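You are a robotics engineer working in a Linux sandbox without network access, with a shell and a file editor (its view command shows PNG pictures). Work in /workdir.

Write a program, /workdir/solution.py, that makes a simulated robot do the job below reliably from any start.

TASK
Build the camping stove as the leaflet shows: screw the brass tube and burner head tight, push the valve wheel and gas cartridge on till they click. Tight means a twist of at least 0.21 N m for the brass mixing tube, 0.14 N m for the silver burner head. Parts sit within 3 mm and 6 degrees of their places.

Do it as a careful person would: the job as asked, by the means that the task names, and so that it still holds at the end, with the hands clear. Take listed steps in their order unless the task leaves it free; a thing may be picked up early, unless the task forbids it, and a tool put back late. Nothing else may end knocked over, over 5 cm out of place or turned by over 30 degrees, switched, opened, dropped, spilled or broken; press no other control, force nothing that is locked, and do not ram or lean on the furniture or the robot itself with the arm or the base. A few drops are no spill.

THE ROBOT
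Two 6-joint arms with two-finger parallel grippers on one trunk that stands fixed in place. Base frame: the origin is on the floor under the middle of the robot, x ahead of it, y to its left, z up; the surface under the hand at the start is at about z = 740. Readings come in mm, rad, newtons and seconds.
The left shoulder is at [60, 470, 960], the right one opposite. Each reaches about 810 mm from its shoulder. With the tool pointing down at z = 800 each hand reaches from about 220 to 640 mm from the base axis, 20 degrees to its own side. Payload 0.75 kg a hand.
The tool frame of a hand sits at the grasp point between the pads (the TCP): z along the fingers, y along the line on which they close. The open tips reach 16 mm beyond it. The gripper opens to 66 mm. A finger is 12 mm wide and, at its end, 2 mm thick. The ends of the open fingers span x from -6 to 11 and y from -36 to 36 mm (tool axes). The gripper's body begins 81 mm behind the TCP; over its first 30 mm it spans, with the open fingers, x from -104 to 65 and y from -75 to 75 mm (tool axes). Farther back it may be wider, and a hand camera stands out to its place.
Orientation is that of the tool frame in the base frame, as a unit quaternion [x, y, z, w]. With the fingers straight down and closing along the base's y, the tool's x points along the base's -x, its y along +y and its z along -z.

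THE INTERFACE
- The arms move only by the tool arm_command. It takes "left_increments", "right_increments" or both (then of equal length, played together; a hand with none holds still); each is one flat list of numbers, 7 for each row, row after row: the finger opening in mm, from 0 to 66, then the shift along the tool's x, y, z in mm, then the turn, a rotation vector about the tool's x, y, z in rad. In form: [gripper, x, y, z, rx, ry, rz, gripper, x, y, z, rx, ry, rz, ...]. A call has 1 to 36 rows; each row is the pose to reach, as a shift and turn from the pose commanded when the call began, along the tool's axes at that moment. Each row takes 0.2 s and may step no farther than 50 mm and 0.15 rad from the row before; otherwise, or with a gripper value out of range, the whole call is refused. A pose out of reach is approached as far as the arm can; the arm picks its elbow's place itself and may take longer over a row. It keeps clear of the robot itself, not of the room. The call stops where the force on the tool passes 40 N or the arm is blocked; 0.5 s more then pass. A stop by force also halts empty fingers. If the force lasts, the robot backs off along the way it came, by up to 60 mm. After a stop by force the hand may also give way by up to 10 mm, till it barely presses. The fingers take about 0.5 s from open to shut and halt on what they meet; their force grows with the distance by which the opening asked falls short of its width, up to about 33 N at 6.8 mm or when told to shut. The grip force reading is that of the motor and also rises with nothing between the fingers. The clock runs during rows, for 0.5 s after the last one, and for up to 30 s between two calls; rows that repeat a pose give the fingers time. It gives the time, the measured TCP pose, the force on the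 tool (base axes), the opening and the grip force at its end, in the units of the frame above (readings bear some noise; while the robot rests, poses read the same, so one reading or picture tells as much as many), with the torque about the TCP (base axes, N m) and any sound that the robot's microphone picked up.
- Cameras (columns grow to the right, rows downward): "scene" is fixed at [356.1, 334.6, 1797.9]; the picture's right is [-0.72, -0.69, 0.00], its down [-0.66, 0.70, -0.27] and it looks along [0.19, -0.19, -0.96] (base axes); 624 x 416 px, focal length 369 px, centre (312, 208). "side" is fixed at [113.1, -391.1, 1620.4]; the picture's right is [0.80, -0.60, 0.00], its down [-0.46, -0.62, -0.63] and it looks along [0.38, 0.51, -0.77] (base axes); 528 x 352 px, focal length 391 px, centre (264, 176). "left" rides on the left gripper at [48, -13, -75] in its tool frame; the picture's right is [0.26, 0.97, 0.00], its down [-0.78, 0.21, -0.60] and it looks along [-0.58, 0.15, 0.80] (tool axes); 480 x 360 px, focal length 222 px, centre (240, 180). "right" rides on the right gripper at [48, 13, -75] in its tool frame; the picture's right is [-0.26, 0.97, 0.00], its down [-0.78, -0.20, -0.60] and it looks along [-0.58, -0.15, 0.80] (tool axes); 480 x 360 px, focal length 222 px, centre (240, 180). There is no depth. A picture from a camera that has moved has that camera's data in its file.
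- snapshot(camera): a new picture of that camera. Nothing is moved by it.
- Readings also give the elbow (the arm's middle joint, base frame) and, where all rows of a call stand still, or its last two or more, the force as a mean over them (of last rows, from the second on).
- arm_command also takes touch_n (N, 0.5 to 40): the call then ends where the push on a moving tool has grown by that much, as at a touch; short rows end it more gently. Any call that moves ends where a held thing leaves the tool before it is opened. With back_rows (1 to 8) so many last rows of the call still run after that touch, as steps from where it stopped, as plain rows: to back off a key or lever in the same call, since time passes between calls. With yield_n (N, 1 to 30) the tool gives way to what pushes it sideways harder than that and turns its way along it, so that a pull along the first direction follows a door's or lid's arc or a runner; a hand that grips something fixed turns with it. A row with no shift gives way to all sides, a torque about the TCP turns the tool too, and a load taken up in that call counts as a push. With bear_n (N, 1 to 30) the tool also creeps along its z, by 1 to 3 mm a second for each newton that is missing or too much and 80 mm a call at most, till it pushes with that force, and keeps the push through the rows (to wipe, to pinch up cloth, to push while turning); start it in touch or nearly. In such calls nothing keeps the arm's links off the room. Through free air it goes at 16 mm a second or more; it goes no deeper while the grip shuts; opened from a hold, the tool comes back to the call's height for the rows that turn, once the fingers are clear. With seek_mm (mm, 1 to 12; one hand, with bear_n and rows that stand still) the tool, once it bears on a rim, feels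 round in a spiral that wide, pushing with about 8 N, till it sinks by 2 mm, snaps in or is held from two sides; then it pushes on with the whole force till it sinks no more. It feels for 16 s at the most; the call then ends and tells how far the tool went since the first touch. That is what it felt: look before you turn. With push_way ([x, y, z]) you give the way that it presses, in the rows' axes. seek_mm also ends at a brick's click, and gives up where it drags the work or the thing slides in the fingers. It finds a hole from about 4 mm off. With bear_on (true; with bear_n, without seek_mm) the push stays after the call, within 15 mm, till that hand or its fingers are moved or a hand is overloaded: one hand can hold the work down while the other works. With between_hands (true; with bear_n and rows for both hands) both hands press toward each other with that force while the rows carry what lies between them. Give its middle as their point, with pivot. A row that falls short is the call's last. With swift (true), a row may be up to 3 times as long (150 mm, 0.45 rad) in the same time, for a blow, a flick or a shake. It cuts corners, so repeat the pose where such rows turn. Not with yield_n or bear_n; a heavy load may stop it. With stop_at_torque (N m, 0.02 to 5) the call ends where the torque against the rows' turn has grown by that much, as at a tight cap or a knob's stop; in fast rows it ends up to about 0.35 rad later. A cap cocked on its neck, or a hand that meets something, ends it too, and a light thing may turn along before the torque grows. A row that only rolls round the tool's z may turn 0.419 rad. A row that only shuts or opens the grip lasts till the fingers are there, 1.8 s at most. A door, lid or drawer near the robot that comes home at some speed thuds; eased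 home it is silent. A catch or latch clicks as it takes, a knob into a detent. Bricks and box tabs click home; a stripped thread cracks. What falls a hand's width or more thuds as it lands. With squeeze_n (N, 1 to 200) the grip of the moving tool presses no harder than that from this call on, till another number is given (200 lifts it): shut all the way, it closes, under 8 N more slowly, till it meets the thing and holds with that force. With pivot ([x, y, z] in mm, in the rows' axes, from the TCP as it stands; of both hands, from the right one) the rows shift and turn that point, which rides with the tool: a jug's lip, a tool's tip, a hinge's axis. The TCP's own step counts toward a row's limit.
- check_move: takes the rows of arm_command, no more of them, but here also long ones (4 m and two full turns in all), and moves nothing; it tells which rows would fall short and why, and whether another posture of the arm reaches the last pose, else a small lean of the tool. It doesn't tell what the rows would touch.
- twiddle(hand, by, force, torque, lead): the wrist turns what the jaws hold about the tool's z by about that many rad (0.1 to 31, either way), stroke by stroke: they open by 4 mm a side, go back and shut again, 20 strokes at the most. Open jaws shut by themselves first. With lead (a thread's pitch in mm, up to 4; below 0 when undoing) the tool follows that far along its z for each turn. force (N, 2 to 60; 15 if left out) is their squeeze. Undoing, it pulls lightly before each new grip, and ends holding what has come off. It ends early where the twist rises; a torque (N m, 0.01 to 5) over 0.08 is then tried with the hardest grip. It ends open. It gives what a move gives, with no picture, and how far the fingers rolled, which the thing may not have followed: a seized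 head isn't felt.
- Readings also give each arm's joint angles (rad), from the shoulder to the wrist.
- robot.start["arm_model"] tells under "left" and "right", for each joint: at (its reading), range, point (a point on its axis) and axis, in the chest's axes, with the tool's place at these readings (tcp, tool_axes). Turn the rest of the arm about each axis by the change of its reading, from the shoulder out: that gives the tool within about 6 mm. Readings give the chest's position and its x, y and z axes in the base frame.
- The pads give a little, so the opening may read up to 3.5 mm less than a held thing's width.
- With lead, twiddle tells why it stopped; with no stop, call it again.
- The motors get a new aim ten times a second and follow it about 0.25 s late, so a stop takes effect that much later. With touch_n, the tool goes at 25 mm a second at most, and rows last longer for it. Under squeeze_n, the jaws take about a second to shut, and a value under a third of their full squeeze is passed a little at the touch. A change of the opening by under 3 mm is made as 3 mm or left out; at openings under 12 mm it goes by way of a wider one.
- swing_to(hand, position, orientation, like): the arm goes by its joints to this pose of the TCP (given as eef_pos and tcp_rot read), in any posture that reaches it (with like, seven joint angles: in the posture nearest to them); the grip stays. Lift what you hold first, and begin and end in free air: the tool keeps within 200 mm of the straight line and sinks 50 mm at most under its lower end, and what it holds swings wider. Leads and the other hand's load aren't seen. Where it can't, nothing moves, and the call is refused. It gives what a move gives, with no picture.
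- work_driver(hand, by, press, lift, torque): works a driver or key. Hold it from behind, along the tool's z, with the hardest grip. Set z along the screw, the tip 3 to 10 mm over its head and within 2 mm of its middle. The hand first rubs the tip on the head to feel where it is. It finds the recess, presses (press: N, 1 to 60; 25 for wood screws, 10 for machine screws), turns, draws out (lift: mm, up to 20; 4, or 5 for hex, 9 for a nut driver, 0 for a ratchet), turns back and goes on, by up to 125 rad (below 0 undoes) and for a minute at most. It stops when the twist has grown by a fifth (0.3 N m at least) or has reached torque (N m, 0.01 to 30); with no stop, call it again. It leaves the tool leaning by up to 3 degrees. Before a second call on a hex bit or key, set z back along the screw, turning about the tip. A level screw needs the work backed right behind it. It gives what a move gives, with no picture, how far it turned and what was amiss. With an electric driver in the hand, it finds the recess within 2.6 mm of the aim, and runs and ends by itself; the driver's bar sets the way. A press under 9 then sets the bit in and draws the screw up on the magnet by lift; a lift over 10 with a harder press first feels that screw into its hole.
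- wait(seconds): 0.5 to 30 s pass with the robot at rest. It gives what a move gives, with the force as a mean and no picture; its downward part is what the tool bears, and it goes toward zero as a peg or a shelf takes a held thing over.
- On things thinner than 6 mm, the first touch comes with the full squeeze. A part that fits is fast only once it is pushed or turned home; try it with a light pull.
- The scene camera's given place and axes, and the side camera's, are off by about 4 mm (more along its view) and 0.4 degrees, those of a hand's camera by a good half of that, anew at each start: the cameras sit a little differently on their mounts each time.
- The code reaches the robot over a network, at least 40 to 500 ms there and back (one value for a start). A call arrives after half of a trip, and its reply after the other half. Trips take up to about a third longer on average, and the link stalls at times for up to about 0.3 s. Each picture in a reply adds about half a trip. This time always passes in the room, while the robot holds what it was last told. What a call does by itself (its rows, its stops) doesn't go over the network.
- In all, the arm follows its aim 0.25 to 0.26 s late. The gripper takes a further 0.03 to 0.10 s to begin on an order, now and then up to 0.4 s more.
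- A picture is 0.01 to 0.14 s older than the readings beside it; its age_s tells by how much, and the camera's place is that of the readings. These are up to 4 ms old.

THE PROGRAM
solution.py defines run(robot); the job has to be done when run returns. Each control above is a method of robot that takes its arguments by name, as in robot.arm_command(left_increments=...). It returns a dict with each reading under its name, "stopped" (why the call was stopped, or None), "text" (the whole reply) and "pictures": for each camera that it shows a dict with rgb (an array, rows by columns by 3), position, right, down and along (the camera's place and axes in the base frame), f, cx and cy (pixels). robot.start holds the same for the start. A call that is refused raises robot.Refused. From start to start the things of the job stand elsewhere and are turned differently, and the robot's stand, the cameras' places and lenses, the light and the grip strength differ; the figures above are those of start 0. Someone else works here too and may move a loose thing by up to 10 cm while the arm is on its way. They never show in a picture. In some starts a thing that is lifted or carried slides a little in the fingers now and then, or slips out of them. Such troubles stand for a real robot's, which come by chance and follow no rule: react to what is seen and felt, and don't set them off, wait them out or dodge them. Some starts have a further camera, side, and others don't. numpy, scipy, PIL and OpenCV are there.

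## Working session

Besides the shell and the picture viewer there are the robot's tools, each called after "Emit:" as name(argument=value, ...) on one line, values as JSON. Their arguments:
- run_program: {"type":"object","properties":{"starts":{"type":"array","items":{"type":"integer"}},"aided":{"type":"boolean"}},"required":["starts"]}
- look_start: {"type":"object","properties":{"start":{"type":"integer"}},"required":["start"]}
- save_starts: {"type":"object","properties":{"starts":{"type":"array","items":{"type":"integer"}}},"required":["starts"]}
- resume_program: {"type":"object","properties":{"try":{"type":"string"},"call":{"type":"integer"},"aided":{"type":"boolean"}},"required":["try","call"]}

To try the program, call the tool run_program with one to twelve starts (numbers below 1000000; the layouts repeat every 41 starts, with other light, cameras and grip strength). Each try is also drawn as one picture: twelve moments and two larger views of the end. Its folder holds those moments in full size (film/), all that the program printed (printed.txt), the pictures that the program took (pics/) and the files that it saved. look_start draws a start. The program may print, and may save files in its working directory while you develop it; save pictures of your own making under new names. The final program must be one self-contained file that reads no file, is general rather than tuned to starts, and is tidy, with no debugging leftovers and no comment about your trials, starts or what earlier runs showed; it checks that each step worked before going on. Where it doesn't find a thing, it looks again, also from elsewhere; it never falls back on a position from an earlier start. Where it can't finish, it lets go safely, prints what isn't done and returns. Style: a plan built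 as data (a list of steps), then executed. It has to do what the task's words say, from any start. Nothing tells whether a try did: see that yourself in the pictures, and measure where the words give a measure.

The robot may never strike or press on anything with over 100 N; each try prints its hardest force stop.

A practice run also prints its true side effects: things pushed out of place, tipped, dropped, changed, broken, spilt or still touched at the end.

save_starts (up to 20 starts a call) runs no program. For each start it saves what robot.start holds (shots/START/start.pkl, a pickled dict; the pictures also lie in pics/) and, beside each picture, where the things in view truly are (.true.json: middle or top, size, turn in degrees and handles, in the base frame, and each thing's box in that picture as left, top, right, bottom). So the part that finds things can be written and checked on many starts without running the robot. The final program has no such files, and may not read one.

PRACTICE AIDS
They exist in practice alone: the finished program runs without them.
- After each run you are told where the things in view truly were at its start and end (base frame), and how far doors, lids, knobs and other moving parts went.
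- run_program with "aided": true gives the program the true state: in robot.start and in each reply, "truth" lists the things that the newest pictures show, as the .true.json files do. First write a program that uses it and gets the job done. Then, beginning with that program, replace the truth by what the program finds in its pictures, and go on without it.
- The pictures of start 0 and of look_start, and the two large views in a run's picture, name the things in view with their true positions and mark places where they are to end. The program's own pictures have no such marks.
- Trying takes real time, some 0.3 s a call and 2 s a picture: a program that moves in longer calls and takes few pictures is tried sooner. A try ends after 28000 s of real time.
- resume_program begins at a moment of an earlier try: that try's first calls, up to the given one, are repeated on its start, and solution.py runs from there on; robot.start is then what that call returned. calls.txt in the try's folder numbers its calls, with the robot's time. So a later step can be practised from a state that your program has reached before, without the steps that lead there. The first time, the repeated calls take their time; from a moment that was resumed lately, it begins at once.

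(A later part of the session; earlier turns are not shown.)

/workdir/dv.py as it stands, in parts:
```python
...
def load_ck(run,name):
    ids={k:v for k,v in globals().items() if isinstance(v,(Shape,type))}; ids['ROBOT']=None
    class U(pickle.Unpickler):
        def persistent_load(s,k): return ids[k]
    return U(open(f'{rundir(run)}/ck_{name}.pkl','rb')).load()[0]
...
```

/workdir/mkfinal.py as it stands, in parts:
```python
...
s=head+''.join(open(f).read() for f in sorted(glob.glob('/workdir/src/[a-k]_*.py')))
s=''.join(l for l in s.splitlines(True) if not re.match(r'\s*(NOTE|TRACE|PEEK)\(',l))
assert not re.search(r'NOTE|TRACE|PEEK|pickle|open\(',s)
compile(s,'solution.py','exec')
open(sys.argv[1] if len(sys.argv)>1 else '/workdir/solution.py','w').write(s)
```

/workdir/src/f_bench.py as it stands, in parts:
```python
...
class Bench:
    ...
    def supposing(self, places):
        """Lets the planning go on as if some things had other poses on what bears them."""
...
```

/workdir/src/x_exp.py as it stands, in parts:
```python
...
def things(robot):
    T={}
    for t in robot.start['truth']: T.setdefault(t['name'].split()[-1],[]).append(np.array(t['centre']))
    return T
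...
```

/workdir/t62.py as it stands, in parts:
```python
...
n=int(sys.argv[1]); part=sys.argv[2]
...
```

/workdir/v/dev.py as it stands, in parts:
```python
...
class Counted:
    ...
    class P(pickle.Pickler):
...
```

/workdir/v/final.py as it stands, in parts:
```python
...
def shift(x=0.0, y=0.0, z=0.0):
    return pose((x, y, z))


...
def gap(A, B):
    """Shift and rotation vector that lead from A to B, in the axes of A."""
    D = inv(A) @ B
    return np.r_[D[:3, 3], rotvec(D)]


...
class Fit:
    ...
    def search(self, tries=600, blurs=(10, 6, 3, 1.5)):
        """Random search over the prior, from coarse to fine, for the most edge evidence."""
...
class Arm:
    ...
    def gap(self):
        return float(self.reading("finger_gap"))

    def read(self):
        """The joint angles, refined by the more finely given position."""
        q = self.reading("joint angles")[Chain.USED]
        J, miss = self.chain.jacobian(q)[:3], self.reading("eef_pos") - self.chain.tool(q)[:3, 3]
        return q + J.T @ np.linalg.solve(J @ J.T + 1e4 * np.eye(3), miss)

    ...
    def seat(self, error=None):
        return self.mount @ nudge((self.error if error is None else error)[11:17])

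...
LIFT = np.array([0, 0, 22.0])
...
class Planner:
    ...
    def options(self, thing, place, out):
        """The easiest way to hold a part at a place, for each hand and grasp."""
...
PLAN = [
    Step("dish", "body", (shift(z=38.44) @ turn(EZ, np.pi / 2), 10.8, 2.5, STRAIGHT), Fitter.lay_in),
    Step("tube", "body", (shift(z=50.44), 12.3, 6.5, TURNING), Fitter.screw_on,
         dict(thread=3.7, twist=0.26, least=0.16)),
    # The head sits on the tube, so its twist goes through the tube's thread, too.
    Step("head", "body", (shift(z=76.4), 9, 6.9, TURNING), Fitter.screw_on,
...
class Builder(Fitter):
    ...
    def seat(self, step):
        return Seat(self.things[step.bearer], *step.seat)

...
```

```bash
cd /workdir && for d in runs/05[3-9]_start*; do [ -f $d/notes.txt ] || continue; python - "$d" <<'E'
import sys,re
d=sys.argv[1]
L=open(d+'/notes.txt').read().split('\n')
idx=[i for i,l in enumerate(L) if 'STEP review' in l]
if not idx: print(d,'no review'); sys.exit()
out=[]
for l in L[idx[0]:]:
    if 'STEP' in l and 'review' not in l: break
    m=re.search(r'judged (pot arm|petal) (\d) \[(.*)\] (\d)',l)
    if m:
        v=[float(x) for x in m.group(3).split()]
        out.append('%s%s(%.1f,%.1f)'%(m.group(1)[1],m.group(2),v[3],v[4]))
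print(d[5:],len(idx),' '.join(out))
E
done
```

```text
055_start752 1 o1(-0.1,-0.7) o2(-0.1,-0.3) o3(0.3,0.4) e1(4.7,0.1) e2(4.2,-0.2) e3(5.6,0.2) e4(5.2,0.3) e5(4.7,0.4) e6(5.2,0.4)
055_start756 1 o1(0.2,-0.7) o2(0.4,-0.4) o3(-3.0,-0.5) e1(4.4,-0.7) e2(5.3,-0.2) e3(5.5,-0.3) e4(5.5,-0.5) e5(4.6,0.3) e6(5.6,0.2)
055_start765 1 o1(0.7,-0.3) o2(-0.5,-0.5) o3(-0.4,-0.2) e1(5.3,-0.4) e2(5.4,0.4) e3(5.4,-0.0) e4(4.8,0.1) e5(4.6,-0.5) e6(4.5,-0.2)
055_start767 2 o1(0.0,-0.7) o2(0.3,-0.2) o3(0.1,-0.6) e1(5.0,4.0) e2(5.3,0.5) e3(5.4,-0.2) e4(5.1,0.1) e5(4.7,2.3) e6(5.1,0.4)
055_start768 1 o1(0.4,-0.9) o2(0.5,-0.5) o3(0.1,-0.4) e1(4.6,-0.6) e2(5.0,-0.5) e3(5.5,0.0) e4(5.2,0.5) e5(4.6,0.2) e6(5.0,0.0)
055_start769 1 o1(-0.0,-0.8) o2(0.0,-0.6) o3(-0.2,0.0) e1(4.6,-0.6) e2(5.3,0.1) e3(5.6,0.1) e4(5.3,-0.1) e5(4.7,0.3) e6(5.2,0.1)
runs/055_start771 no review
055_start775 1 o1(0.2,-0.6) o2(0.3,-0.2) o3(0.6,-0.7) e1(4.4,-0.3) e2(5.4,-0.7) e3(5.6,0.2) e4(5.6,0.3) e5(4.3,0.7) e6(5.3,0.6)
055_start786 1 o1(0.1,-0.5) o2(-0.7,5.6) o3(0.5,-0.3) e1(4.7,-0.5) e2(4.3,-0.1) e3(5.6,-0.3) e4(5.3,0.4) e5(4.6,-0.2) e6(5.0,-0.1)
055_start793 1 o1(2.5,-1.2) o2(-0.4,0.1) o3(0.1,0.3) e1(4.8,-0.8) e2(4.7,-0.1) e3(5.3,-0.3) e4(5.2,0.1) e5(4.9,-0.1) e6(5.2,0.3)
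055_start797 1 o1(0.3,-0.4) o2(0.1,-0.1) o3(-3.5,-0.7) e1(4.7,-0.3) e2(5.0,0.2) e3(5.5,-0.0) e4(5.1,-0.5) e5(4.7,-0.5) e6(5.3,-0.3)
055_start813 1 o1(3.7,-0.4) o2(-0.0,-0.2) o3(4.0,-0.6) e1(4.8,-0.7) e2(5.3,0.7) e3(5.4,-0.2) e4(5.6,0.1) e5(4.8,0.3) e6(5.5,0.6)
056_start771 1 o1(0.5,-0.6) o2(0.0,-0.2) o3(0.4,-0.0) e1(4.7,-0.3) e2(5.2,-0.3) e3(5.5,-0.3) e4(5.5,-0.4) e5(4.7,-0.1) e6(5.5,0.1)
056_start823 1 o1(-3.2,-0.9) o2(-0.1,-0.7) o3(0.1,0.0) e1(5.1,0.0) e2(4.9,0.1) e3(5.4,0.0) e4(5.3,0.5) e5(5.1,0.4) e6(5.2,0.3)
runs/056_start824 no review
056_start826 1 o1(0.1,-0.8) o2(0.2,-0.2) o3(-0.2,-0.0) e1(4.6,0.7) e2(5.5,0.4) e3(5.5,-0.2) e4(5.2,-0.0) e5(4.5,-0.0) e6(5.1,-0.1)
056_start841 2 o1(0.1,-0.6) o2(0.5,-0.6) o3(-0.1,-0.5) e1(4.6,2.0) e2(5.3,3.8) e3(5.3,1.2) e4(5.3,-0.2) e5(4.7,1.5) e6(5.1,1.8)
056_start850 1 o1(-3.6,-0.6) o2(-0.4,-0.9) o3(3.8,-0.1) e1(4.9,-0.6) e2(5.4,-0.3) e3(5.5,0.1) e4(5.3,-0.2) e5(4.5,0.4) e6(4.9,0.2)
056_start853 1 o1(-3.6,-0.6) o2(-4.2,-0.0) o3(0.6,-0.2) e1(4.8,-0.1) e2(5.3,-0.0) e3(5.4,0.2) e4(5.4,0.1) e5(3.1,0.5) e6(5.5,0.8)
056_start855 2 o1(0.5,-0.6) o2(0.6,-0.3) o3(-1.5,-0.3) e1(5.1,3.5) e2(5.5,4.1) e3(5.5,0.2) e4(5.2,0.3) e5(5.0,2.2) e6(5.1,-0.4)
056_start857 1 o1(-3.7,-0.8) o2(0.6,-0.4) o3(0.3,-0.2) e1(5.0,-0.5) e2(5.6,0.3) e3(5.7,0.1) e4(4.0,-0.4) e5(4.7,-0.1) e6(5.5,0.3)
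056_start891 1 o1(-0.2,-0.7) o2(0.2,0.0) o3(0.2,-0.1) e1(4.9,1.1) e2(4.6,-0.5) e3(5.4,-0.4) e4(5.5,-0.2) e5(4.9,0.3) e6(5.4,-0.6)
056_start894 1 o1(0.3,-0.9) o2(-4.1,-0.6) o3(0.4,-0.2) e1(4.8,-0.1) e2(5.1,-0.2) e3(5.5,-0.1) e4(5.3,0.5) e5(4.9,-0.5) e6(5.5,-0.1)
056_start935 1 o1(0.1,-0.9) o2(-4.0,-0.6) o3(4.0,0.2) e1(5.0,-0.1) e2(5.2,-0.6) e3(5.6,-0.3) e4(5.4,0.3) e5(4.8,-0.2) e6(5.6,0.7)
057_start823 1 o1(-0.3,-0.8) o2(-3.1,-0.3) o3(0.4,-0.6) e1(5.1,-0.3) e2(4.7,-0.4) e3(5.2,-0.9) e4(5.4,-0.9) e5(5.0,0.0) e6(5.4,0.1)
057_start824 1 o1(-0.4,-1.1) o2(0.3,-0.2) o3(0.1,-0.5) e1(5.0,-0.4) e2(5.4,-0.2) e3(5.4,0.2) e4(5.2,0.0) e5(5.0,0.1) e6(5.3,0.4)
057_start857 1 o1(-3.8,-0.6) o2(0.0,-0.6) o3(3.5,0.1) e1(4.6,-0.4) e2(5.6,0.7) e3(5.6,-0.3) e4(5.3,0.3) e5(4.7,-0.0) e6(5.3,0.2)
057_start862 1 o1(-0.2,-0.5) o2(3.2,-0.6) o3(0.3,0.1) e1(4.7,0.1) e2(5.4,-0.1) e3(5.4,0.8) e4(5.2,0.6) e5(4.6,0.3) e6(5.1,0.4)
057_start866 1 o1(0.1,-0.2) o2(-0.2,-0.4) o3(-3.6,-0.6) e1(5.0,0.3) e2(5.8,0.6) e3(5.3,0.6) e4(5.2,0.0) e5(4.9,0.2) e6(5.1,-0.3)
057_start869 2 o1(0.2,-0.6) o2(-0.8,-0.1) o3(3.8,5.2) e1(5.2,-0.5) e2(5.5,4.3) e3(5.1,0.4) e4(4.7,-0.2) e5(4.7,-0.1) e6(4.6,0.2)
057_start872 1 o1(-0.1,-0.9) o2(4.0,-0.1) o3(0.4,-0.3) e1(5.4,-0.5) e2(4.9,-0.2) e3(5.5,-0.2) e4(5.4,-0.1) e5(4.6,-0.2) e6(5.4,-0.8)
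057_start876 1 o1(4.3,-0.8) o2(0.1,-0.3) o3(3.5,0.5) e1(4.9,-0.8) e2(5.7,-0.6) e3(5.8,0.2) e4(5.5,0.6) e5(4.7,0.4) e6(5.2,-0.1)
057_start880 2 o1(0.4,-0.4) o2(-0.6,-0.8) o3(-3.5,0.0) e1(5.3,4.6) e2(5.6,-0.4) e3(5.4,0.6) e4(4.7,0.3) e5(4.5,0.1) e6(4.5,1.3)
057_start883 1 o1(0.6,-0.6) o2(-0.1,-0.5) o3(0.5,-0.7) e1(4.5,-0.1) e2(5.2,0.8) e3(5.4,-0.1) e4(5.3,-0.4) e5(4.8,-0.6) e6(5.4,-0.4)
057_start887 1 o1(0.1,-0.7) o2(-0.4,-0.4) o3(0.1,-0.2) e1(4.9,0.3) e2(5.4,0.5) e3(5.3,-0.2) e4(5.1,-0.1) e5(4.5,-0.2) e6(5.1,-0.3)
runs/057_start899 no review
058_start861 1 o1(0.1,-0.8) o2(-0.0,-0.7) o3(0.1,0.1) e1(5.1,-0.2) e2(5.2,0.8) e3(5.6,0.1) e4(5.1,0.6) e5(4.7,0.0) e6(4.9,0.8)
058_start863 1 o1(-3.5,-0.4) o2(0.3,-0.3) o3(0.2,0.3) e1(5.2,1.1) e2(5.4,0.4) e3(5.8,-0.2) e4(5.3,-0.3) e5(4.6,0.2) e6(4.5,1.1)
058_start867 1 o1(0.4,-0.7) o2(0.5,-0.4) o3(0.1,-0.6) e1(4.8,-0.4) e2(5.4,0.4) e3(5.4,-0.1) e4(5.3,-0.2) e5(4.9,0.3) e6(4.9,0.5)
058_start868 1 o1(0.3,-0.6) o2(0.4,-0.9) o3(-0.1,-0.4) e1(5.5,-1.1) e2(5.3,-0.3) e3(5.5,0.4) e4(5.4,0.6) e5(4.5,0.2) e6(5.2,0.2)
058_start870 2 o1(-0.1,-0.4) o2(-0.6,-0.2) o3(0.1,-0.2) e1(4.8,0.9) e2(4.9,5.4) e3(5.5,0.2) e4(5.4,-0.0) e5(5.0,0.2) e6(5.2,0.6)
runs/058_start873 no review
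058_start874 2 o1(0.2,-0.8) o2(0.2,-0.4) o3(-4.0,0.0) e1(5.3,0.5) e2(5.3,3.8) e3(5.4,0.5) e4(5.1,-0.4) e5(4.8,3.7) e6(5.1,2.1)
058_start878 1 o1(-3.4,-0.2) o2(-0.4,-0.7) o3(4.2,0.4) e1(4.8,-0.9) e2(5.5,0.6) e3(5.5,-0.1) e4(5.2,0.3) e5(4.6,-0.6) e6(5.0,-0.0)
058_start881 1 o1(-0.4,-1.1) o2(-0.5,-0.1) o3(-3.3,-0.5) e1(4.8,-0.4) e2(4.8,0.2) e3(5.5,-0.4) e4(5.3,-0.0) e5(5.1,0.1) e6(5.3,0.0)
058_start885 1 o1(0.7,-0.4) o2(0.0,-0.6) o3(3.4,-0.2) e1(5.0,-1.1) e2(5.7,-0.7) e3(5.5,-0.4) e4(5.1,0.2) e5(4.5,-0.1) e6(5.2,-0.1)
058_start888 1 o1(0.6,0.1) o2(-0.8,-0.8) o3(0.1,0.5) e1(5.3,-0.8) e2(5.9,-0.7) e3(5.7,0.8) e4(5.0,0.1) e5(4.5,-0.8) e6(4.2,0.3)
058_start899 2 o1(0.1,-0.8) o2(-0.0,-0.4) o3(0.4,-0.2) e1(5.5,-0.7) e2(5.5,5.6) e3(5.5,2.7) e4(5.1,-0.5) e5(4.4,-0.3) e6(5.1,-0.2)
059_start864 1 o1(-0.1,-0.9) o2(-0.1,0.1) o3(0.0,-0.5) e1(4.4,-0.2) e2(5.0,-0.8) e3(5.6,-0.2) e4(5.4,-0.5) e5(4.7,0.2) e6(5.4,-0.3)
059_start865 1 o1(0.0,-0.3) o2(0.4,-0.4) o3(0.1,-0.4) e1(4.8,0.0) e2(5.4,2.6) e3(5.4,1.5) e4(5.3,-0.0) e5(4.7,-0.2) e6(5.1,0.3)
059_start871 1 o1(-0.1,-0.7) o2(0.0,-0.3) o3(-0.3,0.0) e1(5.4,-0.3) e2(4.7,-0.2) e3(5.2,0.2) e4(5.3,-0.2) e5(5.3,-0.0) e6(5.5,0.2)
059_start873 1 o1(-3.4,-0.4) o2(-0.2,-0.3) o3(-4.0,-0.6) e1(5.2,-0.1) e2(5.3,-1.4) e3(5.3,-0.6) e4(5.5,0.2) e5(4.9,0.2) e6(5.5,-0.0)
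059_start874 1 o1(0.5,-0.8) o2(-0.3,-0.5) o3(0.3,-0.6) e1(5.1,4.0) e2(5.1,3.9) e3(5.4,0.5) e4(5.2,0.2) e5(4.8,4.3) e6(5.3,0.0)
059_start875 1 o1(-0.1,-0.4) o2(0.1,-0.1) o3(0.4,-0.7) e1(5.0,-0.3) e2(4.8,-0.3) e3(5.4,-0.0) e4(5.4,-0.3) e5(4.7,-0.0) e6(5.0,0.4)
059_start877 2 o1(0.9,-0.8) o2(-0.7,-0.6) o3(0.4,0.1) e1(5.1,-0.9) e2(5.3,0.1) e3(5.8,3.9) e4(5.2,0.8) e5(5.3,-0.6) e6(4.7,0.1)
059_start879 1 o1(0.2,-0.4) o2(0.2,0.1) o3(0.1,0.1) e1(5.5,-0.6) e2(5.3,0.0) e3(5.5,0.1) e4(5.2,-0.4) e5(4.5,-0.4) e6(5.3,-0.5)
059_start882 1 o1(0.1,-0.6) o2(0.1,-0.5) o3(-0.4,-0.6) e1(4.7,-0.5) e2(5.3,-0.4) e3(5.6,0.3) e4(5.5,-0.2) e5(4.5,0.2) e6(5.3,0.7)
059_start884 1 o1(0.6,-1.1) o2(-0.6,-0.7) o3(0.0,-0.0) e1(5.0,-1.1) e2(5.5,-0.5) e3(5.7,0.7) e4(5.2,0.8) e5(4.8,-0.1) e6(4.9,0.6)
059_start886 2 o1(-0.3,0.1) o2(-0.7,-0.7) o3(-0.2,-0.1) e1(5.3,-0.3) e2(5.4,-0.3) e3(5.6,2.8) e4(5.0,0.3) e5(4.6,-0.6) e6(4.6,-1.6)
059_start889 2 o1(-0.1,-0.3) o2(0.5,-0.7) o3(-0.4,-0.1) e1(4.4,4.6) e2(5.3,3.8) e3(5.4,3.2) e4(5.4,2.8) e5(4.8,4.9) e6(5.5,3.6)
```

```bash
cd /workdir && cat src/g_grasp.py
```

```text
# ---------------------------------------------------------------- choosing hands and grasps
LIFT = np.array([0, 0, 22.0])
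PADS = np.array([3.0, 0, 13])
LYING = spread(1.0, 1.0, 0.2, 0.2, 0.2, 1.0)
RACKED = carried(spread(0.5, 0.3, 0.2, 4, 0.5, 1.0), shift(z=-4))


def pinch(tip, tilt, heading=0.0):
    """The tool's pose with the middle of the finger ends at tip, leaning about its closing line."""
    return pose(tip) @ turn(EZ, heading) @ turn(EY, tilt) @ DOWN @ shift(-3, 0, -16)


class Sort:
    """A sort of part: its width in the fingers, the opening and the room (mm) to take it with, its grasps as
    (tool pose in the part, cost), how many of its turns look alike, and the poses in which it may lie about.
    """

    def __init__(self, width, opening, room, grasps, turns, rests=(np.eye(4),), doubt=LYING):
        self.width, self.opening, self.room, self.rests, self.doubt = width, opening, room, rests, doubt
        self.flat = width < 6
        self.least_room = 1 if self.flat else -3  # at a pinch, a finger may brush past something
        self.grasps = sorted(grasps, key=lambda grasp: grasp[1])
        self.turns = [turn(EZ, 2 * np.pi * k / turns) for k in range(turns)]


def swivels(T, angles):
    return [turn(EZ, angle * DEG) @ T for angle in angles]


def round_grasps(middle, least, headings=(0.0,)):
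    """Grasps across an upright round part: the pads at height middle, the ends above least."""
    grasps = []
    for tilt in np.arange(-50, 51, 10) * DEG:
        height = max(middle - 8 * np.cos(tilt), least + 6 * abs(np.sin(tilt)))
        for heading in headings:
            tip = rot(EZ * heading) @ [-5 * np.sin(tilt), 0, height]
            grasps.append((pinch(tip, tilt, heading), 6 * tilt ** 2))
    return grasps


def plate_grasps(points, tilts):
    """Grasps of a plate by its faces, with the pads at these (x, z, cost)."""
    return [(pinch((x - 6 * np.sin(tilt), 0, z - 6 * np.cos(tilt)), tilt), cost + 1.5 * tilt ** 2)
            for x, z, cost in points for tilt in np.array(tilts) * DEG]


def blind(grasp):
    """Whether the fingers hide a plate's foot from the hand's camera in this grasp."""
    foot = put(inv(grasp), [(-8, 0, 0), (8, 0, 0)]) - [48, 0, -75]
    return (np.abs(foot[:, 0] / foot[:, 2] + 0.17) > 0.22).all()


def cartridge_grasps():
    """Grasps across the cartridge; the tool lies at right angles to it or leans along it."""
    return [(shift(z=z) @ turn(EY, np.pi / 2 + tilt) @ shift(z=-beyond) @ pinch((0, 0, 0), 0),
             ((z - 100) / 25) ** 2 + 2 * tilt ** 2 + (14 - beyond) / 4)
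            for z in (100, 120, 140) for tilt in np.arange(-45, 46, 15) * DEG for beyond in (14, 9, 5, 3)]


def pot_arm_grasps():
    grasps = plate_grasps([(0, 48, 0), (0, 32, 1), (0, 61, 2)], range(-80, 81, 10))
    return grasps + [(turn(EZ, np.pi) @ G, cost) for G, cost in grasps]


def petal_grasps():
    points = [(0, 38, 0), (0, 48, 1), (15, 41, 2), (-15, 41, 2), (12, 28, 2), (-12, 28, 2)]
    return plate_grasps(points, range(-90, 91, 10))


SORTS = {
    DISH: Sort(54.1, 66, 3, round_grasps(9, 5.6, (0.0, np.pi)), 3, swivels(np.eye(4), range(0, 120, 5))),
    TUBE: Sort(19.6, 40, 4, round_grasps(16, 6.5), 24),
    HEAD: Sort(42.2, 60, 1.5, round_grasps(6, 2.4, (0.0, 7.5 * DEG)), 24),
    WHEEL: Sort(25, 42, 2.5, round_grasps(11, 3.5), 24),
    POT_ARM: Sort(3, 22, 6, pot_arm_grasps(), 1, doubt=RACKED),
    PETAL: Sort(2, 20, 6, petal_grasps(), 2, doubt=RACKED),
    CARTRIDGE: Sort(65, 66, 4, cartridge_grasps(), 36,
                    swivels(shift(0, 92, 32.5) @ turn(EX, np.pi / 2), range(0, 360, 5)),
                    spread(1, 1, 2, 0.5, 0.5, 0.01)),
}


def way_out(thing):
    """The shift that takes a part clear of what it stands on or in."""
    return LIFT[2] * thing.T[:3, 2] if SORTS[thing.shape].flat and thing.T[2, 2] > 0.8 else LIFT


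class Way:
    """How a hand holds a part at some place: which of its like turns, the grasp and the posture."""

    def __init__(self, arm, place, turn, grasp, cost, q):
        self.arm, self.turn, self.grasp, self.cost, self.q = arm, turn, grasp, cost, q
        self.T, self.lean = place @ turn, np.eye(4)


def easiest(ways):
    """The least cost of the ways in a dict."""
    return min((way.cost for way in ways.values()), default=np.inf)


def cheapest(plans):
    """The best of some plans (cost, way, way)."""
    return min(plans, key=lambda plan: plan[0], default=(np.inf, None, None))


class Planner:
    """Finds the hands, grasps and postures in which a part can be taken, passed on and set down."""

    def __init__(self, bench):
        self.bench = bench
        self.awkward = []  # (arm, posture) that couldn't be got to
        self.blocked = []  # (spot, radius) of the board on which no part is to be stood

    def strain(self, arm, q):
        """The cost of a posture: it grows toward the ends of the arm's reach and of its joints."""
        if q is None:
            return np.inf
        stretch = arm.chain.stretch(arm.chain.tool(q))
        room = np.minimum(q - arm.chain.low, arm.chain.high - q)[[1, 3, 4, 5]].min()
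        failures = sum(hand is arm and np.abs(q - bad).max() < 0.3 for hand, bad in self.awkward)
        excesses = [(stretch - 575) / 15, (0.5 - room) / 0.3, (0.5 - abs(q[4])) / 0.3,
                    (90 - arm.chain.elbow_room(q)) / 35]
        return sum(max(0, excess) ** 2 for excess in excesses) + 0.03 * q[5] ** 2 + 0.2 * q[3] ** 2 + 2 * failures

    def way(self, arm, thing, place, turns, grasp, out, back=45):
        """The easiest way to hold a part at a place, in one of these turns, or None.

        out is the shift (board axes) that takes the part clear; the open hand leaves backward.
        """
        sort, bench = SORTS[thing.shape], self.bench
        ignore = thing, bench.other(arm)
        postures = [(S, arm.solve(place @ S @ grasp)) for S in turns]
        ways = [Way(arm, place, S, grasp, self.strain(arm, q) + 15 * arm.overload(q, thing.shape), q)
                for S, q in postures if q is not None]
        best = None
        for way in sorted(ways, key=lambda way: way.cost):
            if best and way.cost >= best.cost:
                break
            tool = way.T @ grasp
            stops = [(tool @ shift(z=-far), sort.opening) for far in range(0, back + 1, 15)]
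            stops += [(pose(out * share) @ tool, sort.width) for share in (1, 0.5) if out.any()]
            room = sort.room
            for T, opening in stops:
                q = arm.solve(T, way.q)
                inside = q is not None and np.abs(q - way.q).max() < 0.7 and arm.chain.elbow_room(q) > 20
                room = bench.clearance(arm, q, opening, ignore=ignore, limit=room) if inside else -np.inf
                if room < sort.least_room:
                    break
            else:
                way.cost += 4 * (1 - max(room, 1) / sort.room) ** 2 + (room < 1) * (25 - 4 * room)
                best = way if not best or way.cost < best.cost else best
        return best

    def options(self, thing, place, out):
        """The easiest way to hold a part at a place, for each hand and grasp."""
        sort, ways = SORTS[thing.shape], {}
        for arm, (k, (grasp, cost)) in itertools.product(self.bench.arms, enumerate(sort.grasps)):
            way = self.way(arm, thing, place, sort.turns, grasp, out)
            if way:
                way.cost += cost / 2
                ways[arm, k] = way
        return ways

    def carries(self, thing, place, out):
        """The way to bring a held part to a place, if there is one; a plate may come leaning a little."""
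        key, ways = (thing.holder, None), []
        for angle in (0, 2.5, -2.5) if SORTS[thing.shape].flat else (0,):
            lean = turn(EY, angle * DEG)
            way = self.way(thing.holder, thing, place @ lean, SORTS[thing.shape].turns, inv(thing.rest), out)
            if way:
                way.cost, way.lean = way.cost + abs(angle) / 3, lean
                ways.append(way)
        return {key: min(ways, key=lambda way: way.cost)} if ways else {}

    def takes(self, thing):
        """The ways to take a part where it is."""
        if thing.holder:
            return {(thing.holder, None): Way(thing.holder, thing.T, np.eye(4), inv(thing.rest), 0, thing.holder.q)}
        return self.options(thing, thing.T, way_out(thing))

    def direct(self, takes, sets):
        """The best plan to take and set down with the same hand and grasp."""
        return cheapest((takes[key].cost + sets[key].cost, takes[key], sets[key]) for key in takes if key in sets)

    @property
    def spots(self):
        """Spots of the board, those first that are near both shoulders."""
        return sorted((np.array([x, y, 0.0]) for x in range(-135, 136, 10) for y in range(-450, 120, 10)),
                      key=lambda spot: max(arm.distance(spot) for arm in self.bench.arms))

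    def free_spots(self, thing):
        """Poses in which a part has room to stand on the board."""
        others = [other for other in self.bench.things.values()
                  if other is not thing and other.shape not in (TABLE, BOARD)]
        given = []
        for spot in self.spots:
            if all(np.linalg.norm(spot - other) > radius for other, radius in given + self.blocked) \
                    and apart(thing.shape, pose(spot + EZ), RACKS, np.eye(4), 10) >= 10 \
                    and all(apart(thing.shape, pose(spot), other.shape, other.T, 12) >= 12 for other in others):
                given.append((spot, 25))
                yield pose(spot) @ turn(EZ, len(given) * 25 * DEG)

    def halt(self, thing, takes, sets):
        """The best plan to stand a part on the board on its way: (cost, way to take it, way to stand it)."""
        plans = []
        for T in self.free_spots(thing):
            there = self.options(thing, T, LIFT)
            held = self.carries(thing, T, LIFT) if thing.holder else there
            cost, take, set_down = self.direct(takes, held)
            plans.append((cost + self.direct(there, sets)[0], take, set_down))
            if len(plans) >= (5 if cheapest(plans)[0] < 8 else 15):
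                break
        return cheapest(plans)

    def meeting(self, thing, takes, sets):
        """The best plan to pass a part on in the air: (cost, way to take it, the two hands' ways there)."""
        sort, plans = SORTS[thing.shape], []
        # If a held part needs a new grasp, the other hand may keep it meanwhile.
        spare = [Way(self.bench.other(thing.holder), thing.T, np.eye(4), grasp, 8 + cost, None)
                 for grasp, cost in sort.grasps if thing.holder]
        pairs = sorted(((a, b) for a in takes.values() for b in [*sets.values(), *spare] if a.arm is not b.arm),
                       key=lambda pair: pair[0].cost + pair[1].cost)
        # The stages of the exchange: how far back each hand is, and how wide open.
        stages = [(0, 0, sort.width, sort.width)]
        for far in (0, 20):
            stages += [(0, far, sort.width, sort.opening), (far, 0, sort.opening, sort.width)]
        roomy = ((a, b, S) for a, b in pairs for S in sort.turns
                 if np.linalg.norm(put(a.grasp, PADS) - put(S @ b.grasp, PADS)) > 17
                 and all(apart(hand_shape(round(first), 30), a.grasp @ shift(z=-one),
                               hand_shape(round(second)), S @ b.grasp @ shift(z=-two), 6) >= 6
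                         for one, two, first, second in stages))
        for a, b, S in itertools.islice(roomy, 10):
            for heading, tilt in itertools.product(range(0, 360, 20), range(-60, 61, 20)):
                T = inv(a.arm.board) @ shift(370, 0, 950) @ turn(EZ, heading * DEG) @ turn(EY, tilt * DEG)
                ways = [Way(way.arm, T, U, way.grasp, 0, way.arm.solve(T @ U @ way.grasp))
                        for way, U in ((a, np.eye(4)), (b, S))]
                cost = a.cost + b.cost
                for way in ways:
                    along = (way.T @ way.grasp)[:3, 2]
                    cost += self.strain(way.arm, way.q) + 3 * max(0, along[2] + 0.4)
                    cost += 3 * max(0, along[1] * np.sign(way.arm.chain.shoulder[1]) + 0.3)
                plans.append((cost, a, ways))
        return cheapest(plans)

    def stroke(self, thing):
        """The best plan to turn a round part: (cost, way at the start of a stroke, angle of the stroke)."""
        sort, plans = SORTS[thing.shape], []
        place, step = pose(thing.T[:3, 3]), 2 * np.pi / len(sort.turns)
        for arm, (grasp, cost) in itertools.product(self.bench.arms, sort.grasps):
            if cheapest(plans)[0] < cost + 2:
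                continue
            ways = [self.way(arm, thing, place, [S], grasp, np.zeros(3), back=15) for S in sort.turns]
            for first, way in enumerate(ways):
                run = [way]
                while way and len(run) < 12:
                    after = ways[first - len(run)]
                    if not after or np.abs(after.q - run[-1].q).max() > 0.6:
                        break
                    run.append(after)
                    angle = step * (len(run) - 1)
                    plans.append((cost + 6 / angle + max(way.cost for way in run), run[0], angle))
        return cheapest(plans)
```

```bash
cd /workdir && cat dv.py; cat src/x_dev.py; cat src/e14.py; cat mk.sh; cat sweep.sh
```

```text
"""offline helpers, second generation"""
import json, pickle, glob, sys, time
for f in sorted(glob.glob('/workdir/src/[a-k]_*.py')): exec(open(f).read())
_s=open('/workdir/dev.py').read(); exec(_s[_s.index('def loadpic'):_s.index('def fitpix')])
_s=open('/workdir/ba.py').read(); exec(_s[_s.index('MOUNT='):])
np.set_printoptions(precision=2,suppress=True,linewidth=170)
def TRACE(*a): pass
def rundir(run): return sorted(glob.glob(f'/workdir/runs/{run}*'))[-1]
def recs(run,tags=None):
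    out=[]
    for i,r in enumerate(pickle.load(open(rundir(run)+'/log.pkl','rb'))):
        if tags is None or any(r['tag'].startswith(t) for t in tags):
            h,w=r['rgb'].shape[:2]
            p=Picture(dict(rgb=r['rgb'],f=r['f'],cx=w/2,cy=h/2,right=EX,down=EY,along=EZ,position=(0,0,0))); p.__dict__.update({k:v for k,v in r.items() if k not in('rgb','f')}); p.i=i; out.append(p)
    return out
def hands(p): return [(finger_shape(round(p.gap)),inv(p.cam)@p.tool,2.5)]
def label(im,t): cv2.putText(im,t,(3,12),0,.45,(255,0,255),1); return im
def showfits(ps,cols=4,s=400,crop='auto',out='/workdir/v/a.png',skip=('look',),gamma=.7):
    ims=[]
    for p in ps:
        sets=[(f[2],COL[i%5]) for i,f in enumerate(p.fits) if f[0] not in skip and len(f[2])]
        ims.append(label(draw(p,sets,s,crop if sets else None,gamma=gamma),f'{p.i} {p.tag} '+' '.join(f'{f[3]:.2f}' for f in p.fits)))
    tile(ims,cols,out)
def load_ck(run,name):
    ids={k:v for k,v in globals().items() if isinstance(v,(Shape,type))}; ids['ROBOT']=None
    class U(pickle.Unpickler):
        def persistent_load(s,k): return ids[k]
    return U(open(f'{rundir(run)}/ck_{name}.pkl','rb')).load()[0]
def NOTE(*a): pass
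SHAPES=lambda n:{'tab':TABLE,'lea':LEAFLET,'boa':BOARD,'bod':BODY,'car':CARTRIDGE,'dis':DISH,'tub':TUBE,'hea':HEAD,'whe':WHEEL,'pet':PETAL,'pot':POT_ARM}[n[:3]]
def scr(p,without):
    back=inv(p.cam)
    s=[(finger_shape(round(p.gap)),back@p.tool,1.5),(hand_shape(round(p.ogap)),back@p.otool,1.5)]
    return s+[(SHAPES(n),back@T,-0.15) for n,T in p.things.items() if n not in without and n not in('table','leaflet')]
def refit(p,name,T,cov):
    a,b=(Fit(p,SHAPES(name),inv(p.cam)@T,cov,scr(p,[name])) for _ in range(2))
    return max(a.search().refine(),b.search(blurs=[1.5]).refine(),key=lambda f:f.merit)
def inhand(rest,slide,swing): return carried(spread(slide,0.2,slide,0.3,swing,0.3),pose(-PADS)@rest)
def rec(a):
    """'056891:52,56' -> pictures"""
    r,ii=a.split(':'); L=pickle.load(open(rundir(r[:3]+'_start'+r[3:])+'/log.pkl','rb')); out=[]
    for i in map(int,ii.split(',')):
        r=L[i]; h,w=r['rgb'].shape[:2]
        p=Picture(dict(rgb=r['rgb'],f=r['f'],cx=w/2,cy=h/2,right=EX,down=EY,along=EZ,position=(0,0,0))); p.__dict__.update({k:v for k,v in r.items() if k not in('rgb','f')}); p.i=i; out.append(p)
    return out


import pickle, time, traceback, builtins
_NF=[]
def say(*a):
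    if not _NF: _NF.append(open('notes.txt','w'))
    builtins.print(*a,file=_NF[0],flush=True)
LOG=[]; VERB=[1]; TAG=['']; BENCH=[None]; CLOCK=dict(calls=0.,pics=0.)
np.set_printoptions(precision=2,suppress=True,linewidth=170)
def TRACE(tag,arm,fit):
    say(f'  {arm.side[0] if arm else "-"} {tag} n{fit.count} sup{fit.support:.2f} z{fit.surprise:.1f}',np.r_[fit.x[:3],fit.x[3:]/DEG] if tag!='look' else (lambda g:np.r_[g[:3],g[3:]/DEG])(gap(inv(fit.start),inv(fit.T))),f'#{len(LOG)-hasattr(fit.picture,"rec")}')
    p=fit.picture; B=BENCH[0]
    if not hasattr(p,'rec'):
        p.rec=dict(rgb=p.rgb,f=p.f,fits=[],tag=TAG[0],given=p.given,t=now(),side=None); LOG.append(p.rec)
    if arm: p.rec.update(side=arm.side,q=arm.q,gap=arm.gap,cam=arm.camera(),tool=arm.tool(),otool=B.other(arm).tool(),ogap=B.other(arm).gap,things={n:t.T for n,t in B.things.items()},error=arm.error)
    p.rec['fits'].append((tag,fit.T,fit.linear(*fit.visible())[0].astype(np.float32) if fit.count>0 else np.zeros((0,2)),fit.support))
def now(): return max(x.reply["time_s"] for x in BENCH[0].arms)
def NOTE(*a):
    if a[0]=='STEP': TAG[0]=a[1]; checkpoint(WORKER[0],a[1].replace(' ',''))
    say(f'[{now():.0f}]',*[np.round(x,2) if isinstance(x,float) else x for x in a])
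def PEEK(W,arm,what):
    if TAG[0]!='cartridge': return
    B=W.bench; p=B.picture(arm.side); t=B.things['cartridge']; b=B.things['body']; seat=Seat(b,*PLAN[-1].seat)
    f=B.fit(arm,p,t,cov=spread(2,3,2,3,2,.01)); g=B.fit(arm,p,b,cov=spread(1,1,2,2,1,1)); TRACE('peek',arm,f); TRACE('peekbody',arm,g)
    NOTE('peek',what,'can',gap(seat.T,arm.camera()@f.T)[:5]*[1,1,1,57,57],'body',gap(np.eye(4),arm.camera()@g.T)*[1,1,1,57,57,57],'gap',arm.gap,arm.reading('gripper_force'),'tool',arm.tool()[:3,3])
class Counted:
    def __init__(s,r): s._r=r; s.n=0; s.start=r.start; s.Refused=r.Refused
    def __getattr__(s,k):
        f=getattr(s._r,k)
        def g(*a,**kw):
            t=time.monotonic(); out=f(*a,**kw); s.n+=1; CLOCK['pics' if k=='snapshot' else 'calls']+=time.monotonic()-t
            o=[l for l in out.get('text','').split('\n') if not l.startswith(('left_','right_','chest','time')) and 'joints allow' not in l and 'stops so far' not in l and l.strip()] if k!='snapshot' else []
            if o: say(f'  !! call {s.n} {k} t={out.get("time_s")}',o)
            return out
        return g
def _ids(): return {k:v for k,v in globals().items() if isinstance(v,(Shape,type))}
DONE=set(); WORKER=[None]
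def checkpoint(W,name):
    while name in DONE: name+='+'
    DONE.add(name); ids={id(v):k for k,v in _ids().items()}; ids[id(W.robot)]='ROBOT'
    class P(pickle.Pickler):
        def persistent_id(s,o): return ids.get(id(o))
    P(open(f'ck_{name}.pkl','wb')).dump((W,W.robot.n)); say('CHECKPOINT',name,'call',W.robot.n)
def resume(robot,run,name):
    import glob
    ids=_ids(); ids['ROBOT']=robot
    class U(pickle.Unpickler):
        def persistent_load(s,k): return ids[k]
    W,n=U(open(glob.glob(f'/workdir/runs/{run}*/ck_{name}.pkl')[0],'rb')).load(); robot.n=n; BENCH[0]=W.bench; WORKER[0]=W
    return W
_init=Carrier.__init__
def _i(s,r): _init(s,r); BENCH[0]=s.bench; WORKER[0]=s
Carrier.__init__=_i
SENT=[]; _send=Arm.send
def _s(s,aims,**k):
    try: _send(s,aims,**k)
    finally: SENT.append(dict(tag=TAG[0],side=s.side,q=s.q,aim=aims[-1],F=s.reading('wrist_force'),M=s.reading('moment'),held=s.held and s.held.name,stop=s.reply['stopped'],t=s.reply['time_s'],hold=s.holding(s.q),band=s.lag[:,1].copy()))
Arm.send=_s
final_run=run
def run(robot):
    R=Counted(robot); t0=time.monotonic()
    try: main(R)
    except Exception as e: say(traceback.format_exc()); print('CRASH',repr(e)[:200])
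    pickle.dump(LOG,open('log.pkl','wb')); pickle.dump(SENT,open('sent.pkl','wb'))
    say('real',time.monotonic()-t0,'cpu',time.process_time(),CLOCK,'calls',R.n,'pics',len(LOG))
main=final_run
#!/bin/bash
cd /workdir; cat src/a_geom.py src/b_vis.py src/c_kin.py src/d_things.py src/e_arm.py src/f_bench.py $(ls src/[g-k]_*.py 2>/dev/null) src/x_dev.py src/$1.py > solution.py; python -c "exec(open('solution.py').read())"
#!/bin/bash
# mock over many layouts with the dev build in v/dev.py
export OMP_NUM_THREADS=1
one(){ d=/workdir/v/s$1; mkdir -p $d; cd $d; ln -sf ../../shots .; cp ../dev.py solution.py; python ../../mock.py $1 > out.txt 2>&1; echo "$1: $(grep -v "doesn't click" out.txt | sort | uniq -c | tr -s ' ' | tr '\n' '|' | cut -c1-330)"; }
export -f one
printf '%s\n' "$@" | xargs -P2 -I{} bash -c 'one {}'
```

```bash
cd /workdir && cat > t70.py <<'E'
exec(open('dv.py').read())
W=load_ck('059_start874','petal1+'); B=W.bench; P=W.planner
for name in ('petal 1','petal 2','petal 5'):
    t=B.things[name]; step=[s for s in PLAN if s.part==name][0]; seat=W.seat(step)
    print(name, seat.T[:3,3], gap(seat.T,t.T)*[1,1,1,57,57,57])
    for lab,T in (('actual',t.T),('seat',seat.T)):
        ways=P.options(t,T,0*LIFT)
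        print(' ',lab,len(ways),sorted((round(w.cost,1),k[0].side,k[1]) for k,w in ways.items())[:6])
    # without neighbours
    others={o:shift(z=-500) for n,o in B.things.items() if n.startswith('petal') and o is not t}
    with B.supposing(others):
        ways=P.options(t,t.T,0*LIFT)
    print('  alone',len(ways),sorted((round(w.cost,1),k[0].side,k[1]) for k,w in ways.items())[:6])
print(B.left.board[:3,3])
E
OMP_NUM_THREADS=1 python t70.py; sed -n 526,560p runs/059_start874/notes.txt | cut -c1-170
```

```text
petal 1 [ 24.98 -43.8   42.11] [-0.24  0.36  0.32  5.09  4.05  0.36]
  actual 0 []
  seat 1 [(np.float64(5.1), 'left', 54)]
  alone 0 []
petal 2 [-25.55 -43.46  42.21] [-0.24  0.4   0.41  5.1   3.9   0.25]
  actual 27 [(np.float64(0.1), 'left', 3), (np.float64(0.3), 'left', 1), (np.float64(0.4), 'left', 2), (np.float64(0.6), 'left', 14), (np.float64(0.8), 'left', 10), (np.float64(0.8), 'left', 15)]
  seat 21 [(np.float64(0.1), 'left', 1), (np.float64(0.4), 'left', 0), (np.float64(0.6), 'left', 10), (np.float64(0.6), 'left', 14), (np.float64(0.9), 'left', 9), (np.float64(0.9), 'left', 11)]
  alone 27 [(np.float64(0.1), 'left', 3), (np.float64(0.3), 'left', 1), (np.float64(0.4), 'left', 2), (np.float64(0.6), 'left', 14), (np.float64(0.8), 'left', 10), (np.float64(0.8), 'left', 15)]
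petal 5 [50.53 -0.21 42.05] [-0.2   0.32  0.2   4.75  4.29  0.35]
  actual 17 [(np.float64(2.1), 'left', 7), (np.float64(2.4), 'left', 34), (np.float64(2.5), 'left', 35), (np.float64(2.6), 'left', 8), (np.float64(2.6), 'left', 21), (np.float64(2.9), 'left', 20)]
  seat 28 [(np.float64(1.5), 'left', 7), (np.float64(1.5), 'left', 8), (np.float64(2.0), 'left', 21), (np.float64(2.1), 'left', 20), (np.float64(2.1), 'left', 34), (np.float64(2.1), 'left', 35)]
  alone 46 [(np.float64(1.9), 'left', 8), (np.float64(1.9), 'left', 12), (np.float64(1.9), 'left', 13), (np.float64(2.1), 'left', 7), (np.float64(2.2), 'left', 18), (np.float64(2.2), 'left', 19)]
[515.53 186.32 753.71]
[1869] STEP petal 1
[1869] direct 7.04 stretch 588.54 tilt 60.0 lean 0.0
  l look n307 sup0.70 z4.2 [ 1.07  0.29  0.91 -0.22  0.13  0.11] #141
  l look n244 sup0.68 z2.4 [ 0.51  0.35  0.25 -0.02  0.03  0.  ] #142
[1896] pick left petal 1 gap 0.8 off [ 0.24 -0.11  0.18  0.42  0.38  0.09]
[1899] lifted 62.19 0.8
  l look n138 sup0.69 z1.8 [ 0.07 -0.13  0.01  0.17  0.07  0.02] #143
  r look n177 sup0.82 z0.5 [-0.03 -0.12 -0.08  0.03  0.03 -0.01] #144
  r shown n98 sup0.84 z0.3 [ 1.6   0.05  0.24  0.1  -0.09 -0.02] #144
[1917]   shown 0 0 [ 0.85  0.01  0.11  0.02 -0.24 -0.01]
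[1924] direct 3.4 stretch 588.87 tilt 59.38 lean 0.0
  l look n84 sup0.69 z0.5 [ 0.06  0.04  0.06  0.01 -0.03  0.06] #145
  l body n501 sup0.64 z2.7 [-0.24  0.31  0.72  0.26 -0.24  0.13] #145
  l body n504 sup0.66 z0.6 [-0.26  0.4   0.78  0.44 -0.28  0.18] #145
  l dish n382 sup0.64 z0.8 [ 0.06  0.01  0.09  0.03 -0.05  0.01] #145
  l petal 1 n74 sup0.75 z0.6 [ 0.32 -0.02  0.17  0.02 -0.14  0.11] #145
[1941]   toward [0. 0.] 20 -> [ 0.83 -0.11 26.42 -0.62 -2.83  0.25] [-14.6  17.8   3.5]
[1943]   toward [0. 0.] 15 -> [ 0.28 -1.73 18.72 -0.53 -1.56  0.19] [-4.1  6.1  0.4]
  l look n106 sup0.72 z0.2 [-0.    0.07  0.06  0.01  0.    0.01] #146
  l body n784 sup0.63 z1.1 [ 0.34  0.18 -0.06 -0.13 -0.08  0.09] #146
  l body n787 sup0.63 z0.2 [ 0.37  0.19 -0.07 -0.12 -0.11  0.08] #146
  l dish n531 sup0.65 z0.4 [ 0.01  0.02  0.01  0.02  0.05 -0.05] #146
  l petal 1 n74 sup0.77 z0.7 [ 0.17  0.01 -0.21  0.01 -0.24  0.01] #146
[1947]   try 0 [0. 0.] [0. 0.] [-0.23 -0.13 14.27]
[1949]   toward [0. 0.] 4 -> [0.   0.05 0.86 0.12 0.16 0.2 ] [ 18.3 -22.8  -8.1]
[1951]   toward [0.   0.02] -1 -> [ 0.06  0.19  0.6  -0.04  0.06  0.26] [ 16.4 -20.1  -6.1]
  l look n69 sup0.74 z0.3 [ 0.   -0.03 -0.05  0.02  0.02  0.  ] #147
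  l body n1135 sup0.62 z1.5 [ 0.06 -0.12  0.08  0.22 -0.07 -0.2 ] #147
  l body n1132 sup0.62 z0.2 [ 0.06 -0.05  0.11  0.28 -0.09 -0.15] #147
  l dish n827 sup0.63 z1.9 [ 0.12 -0.03 -0.    0.04  0.22  0.06] #147
  l petal 1 n86 sup0.73 z0.6 [ 0.12  0.11 -0.32  0.53 -0.65  0.13] #147
[1956] seated petal 1 [ 0.12  0.45 -0.29  5.   -0.65  0.1 ] [0.52 1.12] 0.73
[1956] judged petal 1 [ 0.12  0.45 -0.29  5.   -0.65  0.1 ] 1
CHECKPOINT petal2 call 792
[1956] STEP petal 2
```

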